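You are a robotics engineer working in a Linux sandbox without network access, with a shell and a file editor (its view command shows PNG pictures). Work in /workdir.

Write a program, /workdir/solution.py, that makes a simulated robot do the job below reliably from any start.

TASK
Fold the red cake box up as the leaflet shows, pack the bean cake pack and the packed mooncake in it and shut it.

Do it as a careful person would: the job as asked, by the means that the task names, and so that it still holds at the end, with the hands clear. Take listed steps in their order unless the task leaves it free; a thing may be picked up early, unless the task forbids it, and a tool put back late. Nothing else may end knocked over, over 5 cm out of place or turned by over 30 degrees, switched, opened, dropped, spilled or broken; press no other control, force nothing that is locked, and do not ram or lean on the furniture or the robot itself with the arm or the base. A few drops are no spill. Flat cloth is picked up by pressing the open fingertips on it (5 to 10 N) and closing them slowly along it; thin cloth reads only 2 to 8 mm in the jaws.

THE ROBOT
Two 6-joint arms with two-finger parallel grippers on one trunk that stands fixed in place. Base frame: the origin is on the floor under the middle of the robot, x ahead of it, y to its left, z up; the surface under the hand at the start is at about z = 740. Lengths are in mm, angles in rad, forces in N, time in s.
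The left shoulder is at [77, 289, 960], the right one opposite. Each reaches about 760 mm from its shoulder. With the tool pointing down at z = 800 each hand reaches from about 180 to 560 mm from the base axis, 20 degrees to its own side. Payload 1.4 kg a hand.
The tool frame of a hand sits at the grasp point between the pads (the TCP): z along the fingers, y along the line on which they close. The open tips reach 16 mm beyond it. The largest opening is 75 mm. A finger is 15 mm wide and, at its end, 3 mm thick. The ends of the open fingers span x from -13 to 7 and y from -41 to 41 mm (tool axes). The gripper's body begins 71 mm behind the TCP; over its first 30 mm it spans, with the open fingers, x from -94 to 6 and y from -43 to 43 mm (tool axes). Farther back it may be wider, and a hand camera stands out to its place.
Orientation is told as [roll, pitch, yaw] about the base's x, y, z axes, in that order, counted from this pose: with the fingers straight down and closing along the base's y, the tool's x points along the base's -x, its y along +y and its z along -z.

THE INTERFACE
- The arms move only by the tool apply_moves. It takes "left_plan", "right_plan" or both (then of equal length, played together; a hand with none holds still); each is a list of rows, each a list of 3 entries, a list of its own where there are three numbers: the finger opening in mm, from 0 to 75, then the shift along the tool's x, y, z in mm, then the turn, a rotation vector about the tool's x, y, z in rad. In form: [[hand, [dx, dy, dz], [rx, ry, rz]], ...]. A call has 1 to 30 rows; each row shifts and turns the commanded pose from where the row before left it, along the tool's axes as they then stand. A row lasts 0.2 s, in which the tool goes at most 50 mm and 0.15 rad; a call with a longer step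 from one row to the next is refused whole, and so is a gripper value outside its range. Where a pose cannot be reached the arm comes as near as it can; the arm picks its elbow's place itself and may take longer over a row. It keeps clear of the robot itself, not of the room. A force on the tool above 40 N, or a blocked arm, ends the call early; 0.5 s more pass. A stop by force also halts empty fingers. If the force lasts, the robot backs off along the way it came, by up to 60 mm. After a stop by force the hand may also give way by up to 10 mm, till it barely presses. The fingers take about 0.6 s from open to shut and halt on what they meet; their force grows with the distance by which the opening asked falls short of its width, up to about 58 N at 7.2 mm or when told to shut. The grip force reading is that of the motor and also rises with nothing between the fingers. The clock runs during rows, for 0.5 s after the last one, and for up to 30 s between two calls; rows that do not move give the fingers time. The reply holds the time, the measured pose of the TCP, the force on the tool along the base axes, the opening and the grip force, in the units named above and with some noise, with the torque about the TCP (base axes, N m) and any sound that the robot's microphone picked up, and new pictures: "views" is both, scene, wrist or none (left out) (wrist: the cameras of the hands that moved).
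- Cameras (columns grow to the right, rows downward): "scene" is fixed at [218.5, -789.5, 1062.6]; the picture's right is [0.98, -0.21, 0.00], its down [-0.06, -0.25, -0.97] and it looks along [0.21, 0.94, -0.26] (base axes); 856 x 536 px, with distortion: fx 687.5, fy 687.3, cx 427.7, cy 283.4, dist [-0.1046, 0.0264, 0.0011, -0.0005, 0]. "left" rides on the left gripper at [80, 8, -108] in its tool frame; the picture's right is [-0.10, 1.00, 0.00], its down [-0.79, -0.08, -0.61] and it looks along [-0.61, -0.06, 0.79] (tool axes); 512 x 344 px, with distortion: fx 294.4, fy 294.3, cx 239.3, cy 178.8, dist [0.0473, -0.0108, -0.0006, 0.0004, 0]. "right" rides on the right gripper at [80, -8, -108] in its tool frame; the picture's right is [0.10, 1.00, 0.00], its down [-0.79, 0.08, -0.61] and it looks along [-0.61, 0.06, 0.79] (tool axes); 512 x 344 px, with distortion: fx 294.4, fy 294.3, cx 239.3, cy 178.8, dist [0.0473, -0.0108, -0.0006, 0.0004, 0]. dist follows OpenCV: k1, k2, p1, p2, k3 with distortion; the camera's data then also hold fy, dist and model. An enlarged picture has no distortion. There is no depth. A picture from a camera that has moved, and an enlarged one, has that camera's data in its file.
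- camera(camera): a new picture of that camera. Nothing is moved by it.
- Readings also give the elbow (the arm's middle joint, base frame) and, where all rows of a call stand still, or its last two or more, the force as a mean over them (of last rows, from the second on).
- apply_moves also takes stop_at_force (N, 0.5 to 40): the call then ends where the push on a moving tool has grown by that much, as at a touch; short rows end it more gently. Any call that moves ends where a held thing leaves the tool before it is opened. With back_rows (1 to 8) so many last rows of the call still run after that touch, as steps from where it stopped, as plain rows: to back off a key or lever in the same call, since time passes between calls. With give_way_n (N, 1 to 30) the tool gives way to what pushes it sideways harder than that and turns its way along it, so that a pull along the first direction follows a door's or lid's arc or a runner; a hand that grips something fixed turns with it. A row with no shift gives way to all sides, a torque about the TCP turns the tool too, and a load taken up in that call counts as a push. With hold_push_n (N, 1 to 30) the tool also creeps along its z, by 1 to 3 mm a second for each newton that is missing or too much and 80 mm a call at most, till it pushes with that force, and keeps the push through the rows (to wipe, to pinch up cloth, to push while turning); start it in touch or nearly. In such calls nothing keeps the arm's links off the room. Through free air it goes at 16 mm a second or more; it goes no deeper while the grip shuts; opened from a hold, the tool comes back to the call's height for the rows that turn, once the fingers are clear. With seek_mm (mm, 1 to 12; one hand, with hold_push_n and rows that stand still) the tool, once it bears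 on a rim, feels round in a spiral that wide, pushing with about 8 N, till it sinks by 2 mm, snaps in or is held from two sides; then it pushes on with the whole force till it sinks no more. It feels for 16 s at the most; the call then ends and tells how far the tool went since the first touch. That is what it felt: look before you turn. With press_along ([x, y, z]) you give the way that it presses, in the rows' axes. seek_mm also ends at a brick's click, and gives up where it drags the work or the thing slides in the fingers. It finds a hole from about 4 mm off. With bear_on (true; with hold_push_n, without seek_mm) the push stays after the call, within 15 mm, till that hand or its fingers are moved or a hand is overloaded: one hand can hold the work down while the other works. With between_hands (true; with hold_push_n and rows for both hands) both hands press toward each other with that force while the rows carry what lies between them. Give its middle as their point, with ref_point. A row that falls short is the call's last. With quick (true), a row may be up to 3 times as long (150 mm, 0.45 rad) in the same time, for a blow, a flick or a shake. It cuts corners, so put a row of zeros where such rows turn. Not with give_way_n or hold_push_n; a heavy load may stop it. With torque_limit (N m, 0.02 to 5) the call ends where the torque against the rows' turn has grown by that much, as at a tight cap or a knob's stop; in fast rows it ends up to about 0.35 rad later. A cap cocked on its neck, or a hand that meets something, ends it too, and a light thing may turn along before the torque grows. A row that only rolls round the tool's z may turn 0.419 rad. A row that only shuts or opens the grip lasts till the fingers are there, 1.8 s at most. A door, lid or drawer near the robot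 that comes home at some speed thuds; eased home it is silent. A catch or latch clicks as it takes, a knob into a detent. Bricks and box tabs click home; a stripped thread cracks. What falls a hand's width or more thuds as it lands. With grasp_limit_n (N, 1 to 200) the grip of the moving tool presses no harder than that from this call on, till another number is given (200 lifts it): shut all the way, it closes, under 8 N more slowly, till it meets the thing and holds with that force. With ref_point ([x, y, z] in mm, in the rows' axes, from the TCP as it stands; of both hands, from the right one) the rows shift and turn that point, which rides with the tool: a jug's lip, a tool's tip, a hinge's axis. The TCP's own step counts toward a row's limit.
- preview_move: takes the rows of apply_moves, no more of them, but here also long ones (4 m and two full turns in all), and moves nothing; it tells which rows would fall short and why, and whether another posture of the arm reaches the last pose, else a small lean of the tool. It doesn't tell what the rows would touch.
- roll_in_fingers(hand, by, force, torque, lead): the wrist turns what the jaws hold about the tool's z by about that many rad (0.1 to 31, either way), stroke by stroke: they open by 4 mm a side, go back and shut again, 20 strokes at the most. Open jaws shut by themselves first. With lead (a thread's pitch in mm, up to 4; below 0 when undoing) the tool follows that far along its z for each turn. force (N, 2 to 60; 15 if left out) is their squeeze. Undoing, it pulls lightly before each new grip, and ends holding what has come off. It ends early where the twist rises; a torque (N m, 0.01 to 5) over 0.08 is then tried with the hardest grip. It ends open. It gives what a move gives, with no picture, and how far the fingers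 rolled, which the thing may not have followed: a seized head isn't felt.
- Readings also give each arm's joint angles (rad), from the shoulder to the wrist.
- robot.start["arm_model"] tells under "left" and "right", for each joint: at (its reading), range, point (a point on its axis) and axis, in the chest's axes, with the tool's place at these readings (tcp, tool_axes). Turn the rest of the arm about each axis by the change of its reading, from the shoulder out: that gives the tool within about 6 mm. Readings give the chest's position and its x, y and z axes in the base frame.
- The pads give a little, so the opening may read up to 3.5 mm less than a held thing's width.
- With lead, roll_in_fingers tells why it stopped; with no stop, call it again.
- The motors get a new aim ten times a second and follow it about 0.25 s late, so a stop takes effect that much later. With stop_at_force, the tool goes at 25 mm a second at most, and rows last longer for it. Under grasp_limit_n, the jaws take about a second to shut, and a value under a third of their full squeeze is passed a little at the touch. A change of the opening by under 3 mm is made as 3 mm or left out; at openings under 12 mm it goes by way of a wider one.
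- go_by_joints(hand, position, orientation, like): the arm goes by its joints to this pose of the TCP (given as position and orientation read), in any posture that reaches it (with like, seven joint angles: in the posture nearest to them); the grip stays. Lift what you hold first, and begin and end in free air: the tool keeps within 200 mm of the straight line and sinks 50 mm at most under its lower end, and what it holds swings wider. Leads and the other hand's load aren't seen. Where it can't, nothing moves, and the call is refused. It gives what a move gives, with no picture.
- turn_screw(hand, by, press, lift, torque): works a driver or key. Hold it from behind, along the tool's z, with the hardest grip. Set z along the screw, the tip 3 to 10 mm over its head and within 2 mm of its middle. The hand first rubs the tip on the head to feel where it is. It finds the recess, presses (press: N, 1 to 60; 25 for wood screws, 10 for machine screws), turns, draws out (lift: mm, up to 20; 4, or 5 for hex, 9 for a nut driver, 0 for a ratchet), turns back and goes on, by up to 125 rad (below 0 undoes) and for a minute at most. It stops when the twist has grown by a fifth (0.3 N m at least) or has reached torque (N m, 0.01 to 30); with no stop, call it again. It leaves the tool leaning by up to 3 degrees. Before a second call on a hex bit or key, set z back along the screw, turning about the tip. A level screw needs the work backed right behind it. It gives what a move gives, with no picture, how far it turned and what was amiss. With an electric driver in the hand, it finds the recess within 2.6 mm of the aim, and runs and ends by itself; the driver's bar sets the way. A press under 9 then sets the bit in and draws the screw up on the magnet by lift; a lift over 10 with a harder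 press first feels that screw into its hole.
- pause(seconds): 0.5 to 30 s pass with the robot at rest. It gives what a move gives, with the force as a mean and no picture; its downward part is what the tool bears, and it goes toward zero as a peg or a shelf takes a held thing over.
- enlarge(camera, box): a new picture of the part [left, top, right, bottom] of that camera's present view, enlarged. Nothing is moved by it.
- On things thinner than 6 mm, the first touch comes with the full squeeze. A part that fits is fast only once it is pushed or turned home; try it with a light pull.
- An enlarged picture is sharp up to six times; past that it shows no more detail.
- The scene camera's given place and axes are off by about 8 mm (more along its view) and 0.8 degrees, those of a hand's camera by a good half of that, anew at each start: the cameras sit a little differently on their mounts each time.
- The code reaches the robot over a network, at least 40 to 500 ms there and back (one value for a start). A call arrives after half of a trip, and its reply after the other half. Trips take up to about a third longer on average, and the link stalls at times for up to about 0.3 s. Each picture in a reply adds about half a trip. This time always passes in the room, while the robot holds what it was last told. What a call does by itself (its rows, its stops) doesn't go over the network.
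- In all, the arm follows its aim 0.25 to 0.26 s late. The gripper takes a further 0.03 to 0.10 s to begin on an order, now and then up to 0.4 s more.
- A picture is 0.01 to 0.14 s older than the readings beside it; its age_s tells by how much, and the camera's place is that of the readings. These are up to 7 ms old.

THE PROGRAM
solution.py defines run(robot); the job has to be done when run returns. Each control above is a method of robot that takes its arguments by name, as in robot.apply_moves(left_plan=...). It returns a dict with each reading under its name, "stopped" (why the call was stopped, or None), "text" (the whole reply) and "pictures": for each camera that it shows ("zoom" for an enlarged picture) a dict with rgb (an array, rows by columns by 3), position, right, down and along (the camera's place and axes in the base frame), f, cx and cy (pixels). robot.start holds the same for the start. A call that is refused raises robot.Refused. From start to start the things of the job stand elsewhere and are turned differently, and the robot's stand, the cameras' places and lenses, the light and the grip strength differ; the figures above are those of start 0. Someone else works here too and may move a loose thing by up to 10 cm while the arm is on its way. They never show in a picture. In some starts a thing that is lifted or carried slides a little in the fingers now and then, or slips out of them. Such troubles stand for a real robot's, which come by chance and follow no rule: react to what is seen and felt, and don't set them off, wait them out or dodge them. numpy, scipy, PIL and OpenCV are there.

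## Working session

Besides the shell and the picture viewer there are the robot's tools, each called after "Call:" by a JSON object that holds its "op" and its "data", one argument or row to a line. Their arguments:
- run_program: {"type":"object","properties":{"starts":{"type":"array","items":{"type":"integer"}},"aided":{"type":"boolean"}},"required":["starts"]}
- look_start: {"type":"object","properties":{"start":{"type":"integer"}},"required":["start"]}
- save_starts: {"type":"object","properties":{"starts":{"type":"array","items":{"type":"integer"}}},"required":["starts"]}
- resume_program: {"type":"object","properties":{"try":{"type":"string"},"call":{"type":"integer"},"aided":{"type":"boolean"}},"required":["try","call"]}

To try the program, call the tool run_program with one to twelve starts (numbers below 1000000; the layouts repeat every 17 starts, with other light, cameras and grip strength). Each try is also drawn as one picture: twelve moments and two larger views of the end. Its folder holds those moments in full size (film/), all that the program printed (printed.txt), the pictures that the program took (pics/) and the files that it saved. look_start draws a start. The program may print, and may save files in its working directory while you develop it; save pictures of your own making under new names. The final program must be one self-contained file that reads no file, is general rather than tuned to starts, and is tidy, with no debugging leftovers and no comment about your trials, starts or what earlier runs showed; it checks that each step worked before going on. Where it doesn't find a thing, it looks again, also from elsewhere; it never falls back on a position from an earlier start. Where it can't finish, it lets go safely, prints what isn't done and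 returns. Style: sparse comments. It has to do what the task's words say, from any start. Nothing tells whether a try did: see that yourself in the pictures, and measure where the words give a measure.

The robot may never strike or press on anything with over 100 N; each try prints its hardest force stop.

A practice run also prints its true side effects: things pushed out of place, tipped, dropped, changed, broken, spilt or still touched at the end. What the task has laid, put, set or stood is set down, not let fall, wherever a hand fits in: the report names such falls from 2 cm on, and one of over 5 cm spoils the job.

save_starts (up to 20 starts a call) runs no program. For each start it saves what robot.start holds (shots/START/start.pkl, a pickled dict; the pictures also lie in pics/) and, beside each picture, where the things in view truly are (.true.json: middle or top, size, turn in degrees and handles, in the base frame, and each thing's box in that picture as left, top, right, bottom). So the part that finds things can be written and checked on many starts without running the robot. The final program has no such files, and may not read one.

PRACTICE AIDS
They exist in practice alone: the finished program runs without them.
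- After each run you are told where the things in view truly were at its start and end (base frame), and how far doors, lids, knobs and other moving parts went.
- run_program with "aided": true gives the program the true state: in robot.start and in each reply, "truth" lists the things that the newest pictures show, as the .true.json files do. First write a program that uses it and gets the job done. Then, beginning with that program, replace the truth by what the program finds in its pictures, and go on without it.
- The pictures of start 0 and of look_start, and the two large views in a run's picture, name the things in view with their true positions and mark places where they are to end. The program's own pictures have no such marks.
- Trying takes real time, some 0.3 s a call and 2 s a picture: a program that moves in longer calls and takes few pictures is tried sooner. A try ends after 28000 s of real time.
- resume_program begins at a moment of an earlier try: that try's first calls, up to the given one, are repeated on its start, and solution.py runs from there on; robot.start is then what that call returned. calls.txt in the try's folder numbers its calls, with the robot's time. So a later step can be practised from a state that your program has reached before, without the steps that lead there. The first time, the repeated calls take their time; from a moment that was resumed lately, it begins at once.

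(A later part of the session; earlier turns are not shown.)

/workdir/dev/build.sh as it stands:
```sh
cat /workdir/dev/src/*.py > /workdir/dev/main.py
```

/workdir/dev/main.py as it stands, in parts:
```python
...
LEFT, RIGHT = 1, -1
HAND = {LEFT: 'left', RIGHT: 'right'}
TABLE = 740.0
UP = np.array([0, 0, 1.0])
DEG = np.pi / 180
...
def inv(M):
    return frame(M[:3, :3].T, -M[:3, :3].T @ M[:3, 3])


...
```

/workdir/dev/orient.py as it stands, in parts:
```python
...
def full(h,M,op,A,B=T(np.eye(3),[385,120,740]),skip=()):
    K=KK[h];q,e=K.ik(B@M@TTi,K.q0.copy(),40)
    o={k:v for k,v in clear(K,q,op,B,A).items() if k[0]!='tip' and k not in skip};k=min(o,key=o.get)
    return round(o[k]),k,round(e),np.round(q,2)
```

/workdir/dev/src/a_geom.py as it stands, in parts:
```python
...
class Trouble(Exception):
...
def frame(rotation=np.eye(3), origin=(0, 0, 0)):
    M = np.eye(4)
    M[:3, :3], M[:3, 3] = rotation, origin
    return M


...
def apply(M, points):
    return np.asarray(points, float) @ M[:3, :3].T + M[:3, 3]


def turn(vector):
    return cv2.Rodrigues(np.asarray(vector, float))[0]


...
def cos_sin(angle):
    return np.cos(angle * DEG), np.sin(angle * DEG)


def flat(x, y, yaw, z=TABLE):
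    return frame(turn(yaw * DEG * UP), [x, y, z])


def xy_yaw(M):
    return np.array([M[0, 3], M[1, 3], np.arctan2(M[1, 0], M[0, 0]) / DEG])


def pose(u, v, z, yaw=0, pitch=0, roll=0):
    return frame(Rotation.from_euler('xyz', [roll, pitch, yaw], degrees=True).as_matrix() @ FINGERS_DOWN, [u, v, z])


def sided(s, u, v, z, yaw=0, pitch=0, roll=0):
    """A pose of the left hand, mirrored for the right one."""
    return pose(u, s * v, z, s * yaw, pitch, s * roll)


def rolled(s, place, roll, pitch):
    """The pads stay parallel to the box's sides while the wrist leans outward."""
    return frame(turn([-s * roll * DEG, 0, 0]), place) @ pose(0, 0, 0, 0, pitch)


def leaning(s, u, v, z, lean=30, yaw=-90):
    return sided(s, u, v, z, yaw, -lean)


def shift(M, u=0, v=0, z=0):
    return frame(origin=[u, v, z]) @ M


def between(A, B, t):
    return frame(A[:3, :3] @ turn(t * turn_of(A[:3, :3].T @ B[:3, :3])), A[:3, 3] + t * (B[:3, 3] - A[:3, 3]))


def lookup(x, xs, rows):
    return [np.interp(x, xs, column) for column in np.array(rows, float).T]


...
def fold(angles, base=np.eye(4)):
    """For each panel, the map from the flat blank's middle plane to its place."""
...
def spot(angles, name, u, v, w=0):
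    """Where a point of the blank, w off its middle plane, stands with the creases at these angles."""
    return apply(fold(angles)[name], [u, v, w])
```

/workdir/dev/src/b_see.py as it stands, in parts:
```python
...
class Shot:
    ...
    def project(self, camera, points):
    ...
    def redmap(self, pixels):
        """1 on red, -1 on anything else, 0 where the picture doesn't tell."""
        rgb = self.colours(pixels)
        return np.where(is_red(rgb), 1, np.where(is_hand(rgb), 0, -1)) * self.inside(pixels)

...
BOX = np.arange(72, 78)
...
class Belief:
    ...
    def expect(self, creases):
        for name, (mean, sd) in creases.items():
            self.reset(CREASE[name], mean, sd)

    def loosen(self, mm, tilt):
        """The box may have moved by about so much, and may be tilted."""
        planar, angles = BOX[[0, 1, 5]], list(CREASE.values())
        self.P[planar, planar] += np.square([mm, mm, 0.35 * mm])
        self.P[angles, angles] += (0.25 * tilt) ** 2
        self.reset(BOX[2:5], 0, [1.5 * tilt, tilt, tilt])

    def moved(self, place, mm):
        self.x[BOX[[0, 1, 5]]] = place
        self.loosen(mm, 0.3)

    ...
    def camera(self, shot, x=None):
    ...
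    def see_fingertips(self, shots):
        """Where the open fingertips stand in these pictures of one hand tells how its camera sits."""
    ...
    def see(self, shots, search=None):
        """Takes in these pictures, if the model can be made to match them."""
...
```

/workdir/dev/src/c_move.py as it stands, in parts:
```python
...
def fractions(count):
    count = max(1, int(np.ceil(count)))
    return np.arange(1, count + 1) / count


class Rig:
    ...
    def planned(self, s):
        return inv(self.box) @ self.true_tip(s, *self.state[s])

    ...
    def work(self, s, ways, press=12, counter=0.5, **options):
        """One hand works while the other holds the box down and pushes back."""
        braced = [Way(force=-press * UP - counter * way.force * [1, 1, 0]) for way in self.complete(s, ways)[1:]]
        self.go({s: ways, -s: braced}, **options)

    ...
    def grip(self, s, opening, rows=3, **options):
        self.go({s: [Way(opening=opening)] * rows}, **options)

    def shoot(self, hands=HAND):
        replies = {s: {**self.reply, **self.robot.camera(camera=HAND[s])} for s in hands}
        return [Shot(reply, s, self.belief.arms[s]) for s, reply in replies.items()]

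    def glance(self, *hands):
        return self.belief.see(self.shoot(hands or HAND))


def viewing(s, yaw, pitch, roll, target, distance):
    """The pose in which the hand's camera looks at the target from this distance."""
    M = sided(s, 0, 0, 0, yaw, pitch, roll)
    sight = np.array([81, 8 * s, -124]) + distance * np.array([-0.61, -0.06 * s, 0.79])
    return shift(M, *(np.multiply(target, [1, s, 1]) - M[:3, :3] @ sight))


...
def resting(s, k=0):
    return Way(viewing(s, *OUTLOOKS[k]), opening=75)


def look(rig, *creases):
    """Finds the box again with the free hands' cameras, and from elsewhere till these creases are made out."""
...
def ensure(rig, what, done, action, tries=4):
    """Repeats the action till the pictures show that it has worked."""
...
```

```bash
cd /workdir; cat > dev/src/d_fold.py <<'EOF'
# ---------------------------------------------------------------- getting ready

def survey(rig):
    """Finds the flat blank, and learns from it how the cameras sit."""
    belief, shots = rig.belief, []
    belief.moved([330, 0, 0], 0)
    for view in ((0, 15, 0, (60, 150, 0), 420), (-40, 10, 0, (20, 130, 0), 420), (20, 10, 10, (60, 300, 0), 420)):
        rig.go({s: [viewing(s, *view), Way()] for s in HAND})
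        shots += rig.shoot()
    for s in HAND:
        belief.see_fingertips([shot for shot in shots if shot.s == s])
    if not belief.find_blank(shots):
        raise Trouble('the flat box is not to be found')
    return shots


def calibrate(rig):
    """Looks at the blank from postures like those of the work, to learn each arm's errors."""
    for s in HAND:
        for view in ((-90, -20, 0, (0, -10, 0), 300), (-90, 0, 30, (60, 40, 0), 300), (-90, 10, -15, (0, 40, 0), 300),
                     (-45, 0, 0, (60, 20, 0), 240), (0, 15, 0, (50, 60, 0), 380), (30, 5, 0, (90, 80, 0), 260),
                     (30, 0, -40, (80, 20, 0), 330), (35, -15, -50, (110, -20, 0), 360), (0, -10, -15, (140, 80, 0), 260)):
            rig.go({s: [viewing(s, *view), Way()]})
            rig.glance(s)
        rig.go({s: resting(s)})


def offset_to(rig, place):
    return xy_yaw(inv(rig.box) @ flat(*place))


def stands_at(rig, place, mm=15, degrees=5):
    return (np.abs(offset_to(rig, place)) < [mm, mm, degrees]).all()


def shove(rig, grips, offset, press=8):
    """Presses these fingertip poses on the card and draws the box along; it follows only in part."""
    offset = offset / max(1, np.linalg.norm(offset[:2]) / 80, abs(offset[2]) / 14)
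    G, ways = flat(*offset * [1.3, 1.3, 1.7], 0), {}
    for s, M in grips.items():
        way = (G @ M - M)[:3, 3]
        force = 0.55 * press * way / max(np.linalg.norm(way), 10) - press * UP
        ways[s] = ([M, Way(force=-press * UP), Way(force=force)] + [Way(between(np.eye(4), G, t) @ M, force) for t in fractions(3)]
                   + [Way(force=-press * UP), Way(), shift(G @ M, z=70)])
    rig.go({s: [Way(shift(M, z=70), opening=0), shift(M, z=20)] for s, M in grips.items()})
    rig.go(ways, step=12)
    rig.belief.moved(xy_yaw(rig.box @ flat(*offset, 0)), 5 + 0.2 * np.linalg.norm(offset[:2]) + abs(offset[2]))
    look(rig)


def drag_blank(rig, place):
    grips = {s: leaning(s, 0, 125, 3, 25, -75) for s in HAND}
    ensure(rig, 'moving the blank', lambda: stands_at(rig, place), lambda _: shove(rig, grips, offset_to(rig, place)), 8)


# ---------------------------------------------------------------- front and back wall

def press_on(rig, s, M, force=12, others={}):
    rig.go({s: [shift(M, z=5), Way(force=-force * UP)], **others}, step=12)


def lift_edge(rig, s, u, edge, length, top, lift, pitch, press):
    """Sets a pad against a flat flap's cut edge and swings the flap up by friction."""
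    out = np.array([0, s, 0.0])

    def at(v, z):
        return rolled(s, [u, s * v, z], 8, pitch) @ frame(origin=-37.5 * out)

    def pad():
        return apply(rig.tip(s), 37.5 * out)[1:] * [s, 1]

    def arc(angle, clear=0):
        c, sn = cos_sin(angle)
        force = min(angle / 19, 1) * lift * (c * UP - sn * out) - 6 * (c * out + sn * UP)
        return Way(at(v - length + (length + clear) * c, z + (length + clear) * sn), force * (clear == 0))

    rig.go({s: [Way(at(edge + 10, 50), opening=75), at(edge + 9, 14), Way()]})
    rig.glance(s)
    rig.go({s: [at(edge + 8, 3), Way(at(edge + 8, 0), -3 * UP)]}, step=6)
    z = pad()[1]
    rig.work(s, [Way(at(edge - 3, z), -3 * UP - 3 * out), Way(force=-3 * UP - 7 * out)], press, step=4)
    v, z = pad()
    rig.work(s, [arc(a) for a in np.linspace(0, top, int(top / 6) + 2)], press, step=8)
    rig.work(s, [arc(top, 5), arc(top, 18), at(v + 12, z + length + 20)], press, step=10)


def bend_wing(rig, attempt):
    """A bend in the lid's left wing lets a finger get under the lid."""
    hold = leaning(RIGHT, 175, 45, 0, 30, -55)
    rig.go({LEFT: pose(198, 110, 70, 0, -8), RIGHT: Way(shift(hold, z=50), opening=0)})
    press_on(rig, RIGHT, hold)
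    lift_edge(rig, LEFT, 198, 133, 56, 55 + 4 * attempt, 2, -8, 12)
    rig.go({RIGHT: [shift(hold, z=8), shift(hold, z=50)]})
    rig.belief.expect({'left wing': (18, 10)})
    rig.belief.loosen(5, 0.3)
    look(rig, 'left wing')


def bend_back(rig, attempt):
    hold, top = leaning(RIGHT, 0, 35, 0, 32), 60 + 3 * attempt

    def wedge(v, z, force=0):
        return Way(pose(198, v, z, 18, 0, -58), np.array([0, -force, 0]), 0)

    def arc(angle, force=0, v=55):
        c, s = cos_sin(angle)
        yaw, roll = np.interp(angle, [30, 70], [18, 0]), np.interp(angle, [40, 80], [-58, -45])
        return Way(pose(61.5 + 135 * c, v, 135 * s, yaw, 0, roll), force * np.array([-s, 0, c]))

    rig.go({RIGHT: [Way(), Way(shift(hold, z=50), opening=0)], LEFT: [pose(130, 200, 130, 10, -5, -30), wedge(160, 40), wedge(150, 15)]})
    rig.glance(LEFT)
    press_on(rig, RIGHT, hold, others={LEFT: [wedge(140, 6), wedge(135, 5)]})
    rig.work(LEFT, [wedge(100, 5, 1), wedge(80, 8, 2), wedge(55, 14, 3)], counter=1.3, step=8)
    rig.go({LEFT: [arc(a, 1.2) for a in np.linspace(10, top, 6)]}, step=12)
    rig.go({LEFT: [arc(a) for a in np.linspace(top - 15, 15, 3)] + [arc(15, v=160), pose(130, 200, 130, 10, -5, -30)]})
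    rig.go({RIGHT: [shift(hold, z=8), shift(hold, z=60)]})
    rig.belief.expect({'back': (28, 12), 'left wing': (25, 8), 'lid': (0, 2)})
    rig.belief.loosen(8, 0.5)
    look(rig, 'back')


def slide_box(rig, place):
    def near():
        return stands_at(rig, place, degrees=180)

    grips = {RIGHT: leaning(RIGHT, 0, 0, 3, 32)}
    ensure(rig, 'sliding the box', near, lambda _: shove(rig, grips, offset_to(rig, place) * [1, 1, 0]), 6)


def bend_front(rig, attempt):
    """With the front wall held on the table, lifting the rest by the lid breaks in its crease."""
    hold, back, top = leaning(RIGHT, -105, 35, 0, 32), rig.belief['back'], 60 + 4 * attempt

    def arc(tilt, angle, force=0, v=58):
        (c, s), (c2, s2) = cos_sin(tilt), cos_sin(tilt + angle)
        yaw, roll = np.interp(tilt + angle, [45, 90], [28, 0]), np.interp(tilt + angle, [50, 90], [-60, -45])
        return Way(pose(-61.5 + 123 * c + 90 * c2, v, 123 * s + 90 * s2, yaw, 0, roll), force * np.array([-s2, 0, c2]), 0)

    rig.go({RIGHT: [Way(), Way(shift(hold, z=50), opening=0)], LEFT: [pose(110, 200, 120, 10, 0, -35), arc(0, back - 16, v=170)]})
    press_on(rig, RIGHT, hold, others={LEFT: [arc(0, back - 16, v=100), arc(0, back - 16)]})
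    rig.go({LEFT: [arc(0, back - 4)] + [arc(t, back + min(t, 22) - 4, 1) for t in np.linspace(10, top, 6)]}, step=15)
    rig.go({LEFT: [arc(t, back - 4) for t in np.linspace(top - 10, 20, 4)]}, step=20)
    rig.go({RIGHT: [shift(hold, z=z) for z in (5, 15, 30, 70)],
            LEFT: [arc(12, back - 4), arc(5, back - 6), arc(0, back - 16), arc(0, back - 16, v=170)]}, step=15)
    rig.go({LEFT: pose(90, 200, 130, 10, 0, -35)})
    rig.belief.expect({'front': (24, 10), 'back': (back, 5)})
    rig.belief.loosen(10, 1)
    look(rig, 'front', 'back')


def overfold(rig, arc, angle, top, press):
    """Pushes ever harder till the wall has gone to `top`: it springs back by nearly half."""
    for force in (6, 9, 12, 14, 16, 18):
        if angle() > top - 2:
            break
        rig.work(LEFT, [arc(min(angle() + 6, top + 2), force)], press, 0, step=4)


def raise_front(rig, attempt):
    hold, start = leaning(RIGHT, 18, 55, 0, 33), min(rig.belief['front'], 80)

    def arc(angle, force=0):
        c, s = cos_sin(angle)
        low, r = lookup(angle, [70, 100], [(20, 68), (0, 52)])
        M = pose(-61.5 - r * c - 5 * s, 45, max(r * s - low, 6) + 1.5 - 4 * min(c, 0), -90, -25)
        return Way(M, force * (angle > start + 5) * np.array([s, 0, c]), 0)

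    def angle():
        u, _, z = rig.tip(LEFT)[:3, 3]
        return 180 - np.degrees(np.arctan2(z - 1.5, u + 61.5) - 4.5 / np.hypot(z, u + 61.5))

    first = arc(start).pose
    rig.go({LEFT: Way(shift(first, -15, 0, 70), opening=0), RIGHT: Way(shift(hold, z=70), opening=0)})
    press_on(rig, RIGHT, hold, 13, {LEFT: [shift(first, -15), shift(first, -10)]})
    rig.work(LEFT, [arc(a, 2.5) for a in np.arange(start, 91, 10)], 13, step=8)
    rig.work(LEFT, [arc(a, 3.5) for a in range(100, 141, 10)], step=8)
    overfold(rig, arc, angle, 152 + 4 * attempt, 10)
    rig.work(LEFT, [arc(a) for a in range(140, 79, -15)] + [pose(-95, 45, 100, -90, -25)], step=12)
    rig.go({RIGHT: [shift(hold, z=6), shift(hold, z=100)]})
    rig.belief.expect({'front': (85, 12), 'left front ear': (-25, 14), 'right front ear': (-25, 14)})
    rig.belief.loosen(10, 0.5)
    look(rig, 'front')


def raise_back(rig, attempt):
    hold, start = pose(-15, -125, 0, 0, 0, 38), min(rig.belief['back'], 78)

    def arc(angle, force=0, r=162, inward=0, v=60):
        c, s = cos_sin(angle)
        t = np.interp(r, [50, 162], [1, 0])
        yaw, roll = np.interp(angle, [20, 75], [35, 0]) - 25 * t, np.interp(angle, [50, 90], [-58, -45]) + 12 * t
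        M = pose(61.5 + r * c + 4 * t * s, v - 10 * t, r * s + t * (1.5 - 4 * c), yaw, 0, roll)
        return Way(M, force * np.array([-s, 0, c]) - inward * np.array([c, 0, s]), 0)

    def angle():
        u, _, z = rig.tip(LEFT)[:3, 3]
        return np.degrees(np.arctan2(z - 1.5, u - 61.5) + 4 / np.hypot(z, u - 61.5))

    rig.go({RIGHT: [Way(shift(hold, z=110), opening=0), shift(hold, z=30)], LEFT: [pose(100, 200, 130, 20, 0, -40), arc(start - 12, v=170)]})
    press_on(rig, RIGHT, hold, 9)
    rig.go({LEFT: [arc(start - 12, v=100), arc(start - 12)]})
    rig.work(LEFT, [arc(a, 1.1) for a in np.linspace(start, 130, 11)], 9, step=15)
    rig.work(LEFT, [arc(132 if r > 90 else 135, 200 / r, r, 120 / r) for r in (140, 120, 100, 80, 65, 50)], 9, step=9)
    overfold(rig, lambda a, force: arc(a, force, 50), angle, 152 + 4 * attempt, 9)
    rig.go({LEFT: [arc(a, r=r) for a, r in np.linspace((angle(), 50), (80, 150), 8)] + [arc(70, v=170)]}, step=20)
    rig.go({RIGHT: [shift(hold, z=6), shift(hold, z=110)], LEFT: [Way(), pose(40, 200, 160, 0, -5, -30)]})
    rig.belief.expect({'back': (85, 12), 'left back ear': (-25, 14), 'right back ear': (-25, 14), 'lid': (0, 5), 'left wing': (25, 8)})
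    rig.belief.loosen(10, 0.5)
    look(rig, 'back')


# ---------------------------------------------------------------- ears and side walls

def let_go(rig):
    s = rig.holder
    if s:
        M = rig.planned(s)
        rig.go({s: [Way(opening=30)] * 3 + [shift(M, 0, 12 * s, 42), shift(M, 0, 80 * s, 90), resting(s)]})
        rig.holder = None
        rig.belief.loosen(3, 0.3)


def hold_box(rig, s):
    """Pinches the front wall and bears down on it."""
    M = leaning(s, -61.5, 46, 38, 35)
    for _ in range(3):
        if rig.holder == s:
            return
        let_go(rig)
        rig.go({s: [Way(shift(M, 0, 30 * s, 70), opening=50), shift(M, 0, 18 * s, 34), M]}, step=15)
        rig.grip(s, 0, 4, grasp_limit_n=200)
        rig.go({s: Way(shift(M, z=-1), -8 * UP)})
        rig.holder = s
        if not 0.5 < rig.gap(s) < 7:
            let_go(rig)
        rig.belief.expect({'front': (90, 4)})
        rig.belief.loosen(5, 0.5)
        look(rig)
    if rig.holder != s:
        raise Trouble('holding the box')


def fold_ear(rig, s, wall):
    name, end = f'{HAND[s]} {wall} ear', 1 if wall == 'back' else -1
    upright, start = rig.belief[wall] - 3, min(rig.belief[name], 60)
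    turns = ([(30, 0, -58), (45, 15, -45), (45, 15, -45), (60, 15, -45)] if wall == 'back' else
             [(-115, -30, 30), (-115, -30, 30), (-105, -45, 5), (-105, -45, 0)])

    def arc(angle, clear=5, force=0, r=45, up=0):
        F = fold({wall: upright, name: angle})[name]
        u, v, z = apply(F, [end * 79.5, s * (85 + r), -clear])
        return Way(sided(s, u, s * v, z + up, *lookup(angle, [20, 50, 120, 150], turns)), force * F[:3, 2], 0)

    via = sided(s, 20, 200, 130, 20, 0, -45) if wall == 'back' else sided(s, -50, 200, 110, -80, -15)
    rig.go({s: [via, arc(start, 10, r=100, up=70), arc(start, 18, r=90), arc(start, 18)]})
    rig.go({s: [arc(a, force=1.2) for a in np.linspace(start, 90, 9)] + [arc(a, force=1.5) for a in range(105, 160, 15)]
            + [arc(160, force=2.5)]}, step=10)
    rig.go({s: [arc(a) for a in range(130, 69, -15)] + [arc(70, 25), arc(70, 50, up=60), via]}, step=15)
    rig.belief.expect({name: (70, 35), wall: (rig.belief[wall], 4)})
    rig.belief.loosen(4, 0.5)
    look(rig, name)


def nudge_back(rig, s):
    """The back wall's crease has some slack: a light push on the wing stands it upright."""
    def at(angle, v=112):
        c, sn = cos_sin(angle)
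        return sided(s, 67.5 + 135 * c, v, 135 * sn, 20, 0, -50)

    via = sided(s, 40, 200, 130, 20, 0, -45)
    rig.go({s: [Way(via, opening=0), at(62, 175), at(62)]})
    rig.go({s: [at(80), Way(at(97), np.array([-0.5, 0, 0]))]}, step=8)
    rig.go({s: [at(72), at(72, 175), via]}, step=12)
    rig.belief.expect({'back': (88, 5), 'lid': (0, 4)})
    look(rig, 'back')


def flatten_wing(rig):
    def at(wing, lid, clear=5):
        return pose(*spot({'back': 88, 'lid': lid, 'left wing': wing}, 'left wing', 198, 122, clear), 20, 0, -50)

    wing, lid, via = rig.belief['left wing'], rig.belief['lid'], pose(0, 190, 150, 20, 0, -45)
    rig.go({LEFT: [Way(via, opening=0), shift(at(wing, lid), -20, 50), at(wing, lid, 15)]})
    rig.go({LEFT: [Way(at(wing, lid), np.array([0.5, 0, 0])), Way(at(0, -14), np.array([2, 0, 0])),
                   Way(at(-25, -20), np.array([2, -0.5, 0]))]}, step=8)
    rig.go({LEFT: [at(0, -8), at(10, -4, 20), shift(at(10, -4, 20), 0, 50), via]}, step=15)
    rig.belief.expect({'left wing': (5, 10), 'lid': (-6, 6)})
    look(rig, 'left wing')


def bend_side(rig, s, attempt):
    rig.go({s: sided(s, -35, 200, 100, 0, -6)})
    lift_edge(rig, s, -35, 227.5, 68, 65, 2.8, -6, 8)
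    rig.belief.expect({HAND[s] + ' inner': (18, 10), HAND[s] + ' top': (0, 3), HAND[s] + ' outer': (0, 2)})
    rig.belief.loosen(4, 0.5)
    look(rig, HAND[s] + ' inner')


def roll_side(rig, s):
    """Raises the side, rolls its inner wall over the ears, squeezes it home and presses the tabs into their slots."""
    names, u, pitch = [f'{HAND[s]} {part}' for part in ('outer', 'top', 'inner')], -22, -18

    def at(angles, r, roll, opening=0, push=0, pull=0):
        F = fold(dict(zip(names, angles)))[names[2]]
        M = rolled(s, apply(F, [u, s * (163.1 + r), -2 if opening else -3]), roll, pitch)
        return Way(M @ frame(origin=[0, s * (opening / 2 + min(opening, 1.5)), 0]), push * F[:3, 2] + pull * s * F[:3, 1], opening)

    rig.heard = ''
    rig.go({s: [Way(sided(s, u, 260, 60, 0, 0, -30), opening=0), sided(s, u, 245, 15, 0, 0, -50)]})
    for step, ways in (
            (10, [sided(s, u, 205, 7, 0, 0, -50), at((0, 12, 30), 28, 52, 0, 1), at((15, 15, 38), 25, 50, 0, 2),
                  at((30, 16, 36), 22, 47, 10, 2), at((45, 14, 33), 19, 42, 35, 2), at((60, 13, 33), 19, 38, 52, 2)]),
            (6, [at((75, 14, 33), 19, 35, 52, 2), at((90, 17, 38), 19, 32, 52, 3, 1), at((90, 42, 48), 19, 28, 52, 8, 1.5)]),
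            (4, [at((90, 70, 50), 19, 22, 52, 8, 5)]),
            (4, [at((90, 100, 50), 20, 14, 48, 7, 7)]),
            (5, [at((90, 95, 55), 36, 4, 46, 3, 4), at((90, 88, 60), 50, -8, 46, 3, 1)]),
            (3, [at((90, 80, 75), 50, -8, 34, 3, -2), at((90, 75, 90), 50, -8, 26, 2, -3), at((90, 72, 105), 50, -7, 15, 1, -3)])):
        rig.work(s, ways, 8, 0.8, step=step, smooth=True)
    M = sided(s, u, 85, 24, 0, pitch)
    rig.go({s: [Way(M, opening=0)] + [Way()] * 3})
    v = rig.tip(s)[1, 3]
    rig.grip(s, 0, grasp_limit_n=9)
    rig.go({s: [Way(M, -10 * UP), Way(shift(M, z=-14), -18 * UP)]}, step=4)
    rig.go({s: shift(M, z=-10)})
    rig.grip(s, 24, grasp_limit_n=200)
    M = pose(u + 12, v - 3 * s, 74, 0, pitch)
    rig.go({s: [shift(M, -8, 2 * s, -20), shift(M, z=16)] + [Way(opening=0)] * 3})
    rig.go({s: [M, Way(M, -4 * UP)]}, step=5)
    if rig.tip(s)[2, 3] > 62:
        rig.go({s: Way(M, -23 * UP)})
    rig.go({s: [M, shift(M, 0, 10 * s, 40)]})
    if 'click' in rig.heard:
        rig.locked.add(s)
        rig.belief.expect({**{name: (90, 2) for name in names + [HAND[s] + ' front ear', HAND[s] + ' back ear']},
                           'front': (90, 1.5), 'back': (90, 1.5)})
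    else:
        rig.belief.expect({name: (50, 18) for name in names})
    rig.belief.expect({'lid': (rig.belief['lid'], 4)})
    rig.belief.loosen(6, 0.5)
    look(rig)


def build_side(rig, s):
    belief, side = rig.belief, HAND[s]

    def held(action, *args):
        hold_box(rig, -s)
        action(rig, *args)

    if s == LEFT:
        ensure(rig, 'flattening the wing', lambda: belief['left wing'] < 14, lambda _: held(flatten_wing))
    for wall in ('back', 'front'):
        ear = f'{side} {wall} ear'
        ensure(rig, f'folding the {ear}', lambda: belief[ear] > 72, lambda _: held(fold_ear, s, wall))
    ensure(rig, f'bending the {side} side', lambda: belief[side + ' inner'] > 13, lambda n: held(bend_side, s, n))
    ensure(rig, 'standing the back wall up', lambda: belief['back'] > 84 or rig.locked, lambda _: held(nudge_back, s))
    held(roll_side, s)


def carry_box(rig, place):
    hold_box(rig, RIGHT)
    G, M = flat(*offset_to(rig, place), 0), shift(rig.planned(RIGHT), z=1)
    rig.go({LEFT: G @ resting(LEFT).pose})
    rig.go({RIGHT: [M] + [between(np.eye(4), G, t) @ M for t in fractions(3)] + [Way(force=-8 * UP)]}, step=15)
    rig.belief.moved(place, 8)
    look(rig)


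def fold_box(rig, near, far):
    belief = rig.belief
    drag_blank(rig, near)
    calibrate(rig)
    ensure(rig, 'bending the wing', lambda: belief['left wing'] > 12, lambda n: bend_wing(rig, n), 6)
    ensure(rig, 'bending the back wall', lambda: belief['back'] > 24, lambda n: bend_back(rig, n))
    slide_box(rig, far)
    ensure(rig, 'bending the front wall', lambda: belief['front'] > 16, lambda n: bend_front(rig, n))
    ensure(rig, 'raising the front wall', lambda: belief['front'] > 82, lambda n: raise_front(rig, n))
    ensure(rig, 'raising the back wall', lambda: belief['back'] > 82, lambda n: raise_back(rig, n))
    for s in (RIGHT, LEFT):
        ensure(rig, f'locking the {HAND[s]} side', lambda: s in rig.locked, lambda _: build_side(rig, s))


EOF
cat > dev/src/f_shut.py <<'EOF'
# ---------------------------------------------------------------- shutting

def fold_wing(rig, s, attempt):
    hold_box(rig, -s)
    name, lid = HAND[s] + ' wing', rig.belief['lid']
    turns = [(35, -15, -58), (38, -22, -62), (36, -38, -68), (38, -45, -68)]

    def arc(angle, clear=0, force=0, r=36, up=0):
        swing = np.interp(angle, [0, 12, 45, 80, 160], [0, 15, 13, 2, -12]) * (force > 0)
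        clear += np.interp(angle, [0, 45, 100], [16, 8, 4])
        u, v, z = spot({'back': 89, 'lid': lid + swing, name: angle}, name, 185.6, s * (77 + r), -clear)
        c, sn = cos_sin(np.interp(angle, [0, 10, 25, 60, 90, 180], [10, 45, 65, 75, 90, 180]))
        return Way(sided(s, u, s * v, z + up, *lookup(angle, [0, 60, 120, 165], turns)), -force * np.array([c, s * sn, 0]), 0)

    via = sided(s, 0, 200, 150, 10, -10, -35)
    rig.go({s: [via, arc(0, r=110, up=30), arc(0, 12, r=90), arc(0, 12)]})
    angles = [0, 6, 12, 20, *range(30, 166, 15)]
    rig.work(s, [arc(a, force=np.interp(a, [0, 15, 90, 150], [1, 2.5, 2.5, 4])) for a in angles], 8, step=10)
    beyond = 14 + 8 * attempt
    rig.work(s, Way(shift(rig.planned(s), beyond, -3 * s, -beyond / 3), np.array([5, -s, 0])), 8, step=6)
    rig.go({s: [arc(a) for a in range(130, 69, -15)] + [arc(70, 20), arc(70, 55, up=20), via]}, step=15)
    rig.belief.expect({name: (75, 30), 'lid': (lid, 8)})
    rig.belief.loosen(5, 0.5)
    look(rig, name, 'lid')


def across(u, z, tilt, v, lean):
    """The left hand with its jaws closing along u; tilt leans the wrist toward the front."""
    return frame(turn([0, -tilt * DEG, 0]), [u, v, z]) @ leaning(LEFT, 0, 0, 0, lean)


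def fold_tuck(rig, attempt):
    let_go(rig)
    start, bent = rig.belief['lid'], rig.belief['tuck']

    def at(lid, tuck, opening, r=24, force=0):
        u, _, z = spot({'back': 89, 'lid': lid, 'tuck': tuck}, 'tuck', 249.5 + r, 0)
        return Way(across(u, z, lid + tuck, 36, 30), -force * UP, opening)

    rig.go({LEFT: [pose(0, 170, 280, -60, -15), at(start, bent, 70, 85), at(start, bent, 70)]}, step=20)
    rig.grip(LEFT, 0)
    if 0.5 < rig.gap(LEFT) < 7:
        rig.go({LEFT: [at(-2, angle, 0, force=4) for angle in np.linspace(bent + 5, 80, 4)] + [at(-4, 96 + 4 * attempt, 0, force=4)]})
        rig.go({LEFT: [at(0, 70, 0, force=4), at(0, 50, 0, force=2), at(0, 48, 0)]})
        start, bent = 0, 48
    rig.go({LEFT: [Way(opening=30)] * 2 + [at(start, bent, 30, 85), pose(-40, 170, 280, -60, -15)]})
    rig.belief.expect({'tuck': (bent, 18), 'lid': (start, 6)})
    rig.belief.loosen(6, 0.5)
    look(rig, 'tuck', 'lid')


def close_lid(rig):
    """The jaws straddle the lid's front edge: one finger bends the tuck flap in, the other brings the lid down."""
    def straddle(lid, tuck, tilt, force=0, opening=None, up=0):
        F = fold({'back': 89, 'lid': lid, 'tuck': tuck})
        low, ridge, normal = apply(F['tuck'], [291.5, 0, -1.5])[::2], apply(F['lid'], [249.5, 0, -1.5])[::2], F['lid'][[0, 2], 2]
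        jaws = np.array(cos_sin(tilt))
        opening = opening or min(75, (ridge - low) @ normal / (jaws @ normal))
        return Way(shift(across(*(low + jaws * opening / 2), tilt, 20, 12), z=up), -force * UP, opening)

    def on_lid(lid, force, tilt=0, up=0):
        at = spot({'back': 89, 'lid': lid}, 'lid', 214.6, 0, -1.5)[::2] - 38 * np.array(cos_sin(tilt))
        return Way(shift(across(*at, tilt, 20, 12), z=up), -force * UP, 75)

    lid, tuck = rig.belief['lid'], rig.belief['tuck']
    rig.go({LEFT: [pose(-20, 150, 290, -70, -15), straddle(lid, tuck, 10, 0, 75, 40), straddle(lid, tuck, 0, 0, 75, 10)]})
    rig.go({LEFT: [straddle(8, 75, 0, 2, 75), straddle(14, 95, 0, 3, 75), straddle(20, 115, 0, 3, 60), straddle(25, 122, 0, 3),
                   straddle(35, 122, 3, 3), straddle(45, 122, 10, 3), straddle(55, 122, 17, 3), straddle(62, 120, 22, 3),
                   straddle(68, 114, 22, 3), on_lid(72, 2, 10), on_lid(80, 3), on_lid(88, 3)]}, step=8, smooth=True)
    rig.go({LEFT: on_lid(90, 10)})
    rig.go({LEFT: [on_lid(90, 0), on_lid(90, 0, up=80)]})
    rig.belief.expect({'lid': (85, 25), 'tuck': (90, 4), 'left wing': (90, 3), 'right wing': (90, 3)})
    rig.belief.loosen(15, 0.5)
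    look(rig, 'lid')


def shut_box(rig):
    belief = rig.belief

    def attempt(_):
        for s in (RIGHT, LEFT):
            ensure(rig, f'folding the {HAND[s]} wing', lambda: belief[HAND[s] + ' wing'] > 82, lambda n: fold_wing(rig, s, n))
        ensure(rig, 'bending the tuck flap', lambda: belief['tuck'] > 35, lambda n: fold_tuck(rig, n))
        let_go(rig)
        close_lid(rig)

    ensure(rig, 'shutting the lid', lambda: belief['lid'] > 85, attempt)


EOF
python3 - <<'EOF'
p='/workdir/dev/src/b_see.py';s=open(p).read().rstrip('\n')+'\n'
s+='''
    def find_blank(self, shots):
        """Starts from the largest red patch on the table's plane."""
        grid = np.dstack([*np.mgrid[0:900:8, -700:700:8], np.full((113, 175), TABLE)])
        votes = sum(shot.redmap(shot.project(self.camera(shot)[0], grid)) for shot in shots)
        count, labels, stats, _ = cv2.connectedComponentsWithStats((votes > 0).astype(np.uint8))
        if count < 2:
            return False
        self.x[BOX[:2]] = grid[labels == 1 + stats[1:, cv2.CC_STAT_AREA].argmax()].mean(0)[:2] - [50, 0]
        return self.see(shots, search=(100, 60))


'''
open(p,'w').write(s)
EOF
cat > dev/src/g_run.py <<'EOF'
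def places(rig):
    x, y, _ = rig.belief.place
    y = np.clip(y, 90, 140)
    return (min(x, max(320, x - 70)), y, 0), (max(345, x + 5), y, 0), (np.clip(x - 30, 345, 400), 60, 0)
EOF
sh dev/build.sh; python3 -c "
import sys;sys.path.insert(0,'dev');import main"; grep -h "opening\|finger" runs/06[0-8]*/printed.txt | head -3; grep -A1 " held " runs/0[5-7]*/printed.txt | cut -c1-150 | tail -8; grep -A1 "pinched" runs/07*/printed.txt | cut -c1-150 | tail -4
```

```text
{'stopped': None, 'time': 340.3, 'left_position': [382.1, 208.6, 808.6], 'left_orientation': [-0.71, -0.232, 0.115], 'left_force': [0.0, 2.0, 2.5], 'left_wrist_torque': [-0.15, -0.05, 0.0], 'left_opening': 52.4, 'left_finger_force': 0.8, 'left_joint angles': [-0.056, 0.442, 0.0, 2.199, 0.22, 0.876, 0.075], 'left_elbow': [193.1, 307.0, 1199.2], 'right_position': [328.8, 73.4, 792.7], 'right_orientation': [0.0, -0.614, 1.443], 'right_force': [-1.6, -1.5, 10.0], 'right_wrist_torque': [-0.09, 0.1, 0.0], 'right_opening': 2.0, 'right_finger_force': 56.2, 'right_joint angles': [0.876, 0.621, 0.0, 1.862, 0.122, 1.257, -0.48], 'right_elbow': [171.2, -166.9, 1174.9], "left joints allow a turn about the tool's z of": [2.269, -2.094], "right joints allow a turn about the tool's z of": [2.618, -1.571], 'chest position': [-0.1, -0.1, 960.0], 'chest axes': [[1.0, 0.0, 0.0001], [0.0, 1.0, 0.0001], [-0.0001, -0.0001, 1.0]]}
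{'stopped': 'stopped in row 4 (left hand): the held thing left the tool; the commanded pose is now the measured one', 'time': 342.2, 'left_position': [383.4, 212.1, 806.8], 'left_orientation': [-0.677, -0.241, 0.105], 'left_force': [-0.1, 0.0, 2.6], 'left_wrist_torque': [0.02, -0.03, -0.02], 'left_opening': 24.8, 'left_finger_force': 2.0, 'left_joint angles': [-0.052, 0.44, 0.0, 2.192, 0.229, 0.908, 0.066], 'left_elbow': [192.1, 307.1, 1199.0], 'right_position': [330.2, 74.0, 794.9], 'right_orientation': [0.0, -0.62, 1.442], 'right_force': [-0.1, 0.8, 0.8], 'right_wrist_torque': [0.05, 0.1, 0.02], 'right_opening': 2.0, 'right_finger_force': 56.0, 'right_joint angles': [0.874, 0.618, 0.0, 1.862, 0.122, 1.255, -0.478], 'right_elbow': [171.2, -166.9, 1174.9], "left joints allow a turn about the tool's z of": [2.269, -2.094], "right joints allow a turn about the tool's z of": [2.618, -1.571], 'chest position': [-0.0, 0.0, 960.0], 'chest axes': [[1.0, 0.0, 0.0], [0.0, 1.0, 0.0], [0.0, 0.0, 1.0]], 'stopped in row 4 (left hand)': 'the held thing left the tool; the commanded pose is now the measured one'}
left_opening: 22.8
runs/077_start1/printed.txt:175 held r[-64. -48.  35.] F[ 0.3  0.5 -8.3] (380, 64, 5, 0) lid:-7 lwing:-4 rwing:83
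runs/077_start1/printed.txt-2.0 55.4
--
runs/078_start1/printed.txt:163 held l[-61.  47.  36.] F[  0.2  -0.9 -11.1] (378, 57, 3, 1) 
runs/078_start1/printed.txt-2.4 55.8
--
runs/078_start1/printed.txt:176 held r[-62. -49.  35.] F[ 0.3  0.8 -9.4] (383, 63, 5, 0) lid:-7 lwing:-4 rwing:90
runs/078_start1/printed.txt-2.0 55.8
runs/077_start1/printed.txt-2.0
--
runs/078_start1/printed.txt:193 pinched l[ 80.  38. 212.] F[-0.2 -0.1  1.3] (384, 57, 5, 0) lid:-6 lwing:92 rwing:90 tuck:3
runs/078_start1/printed.txt-2.0
```

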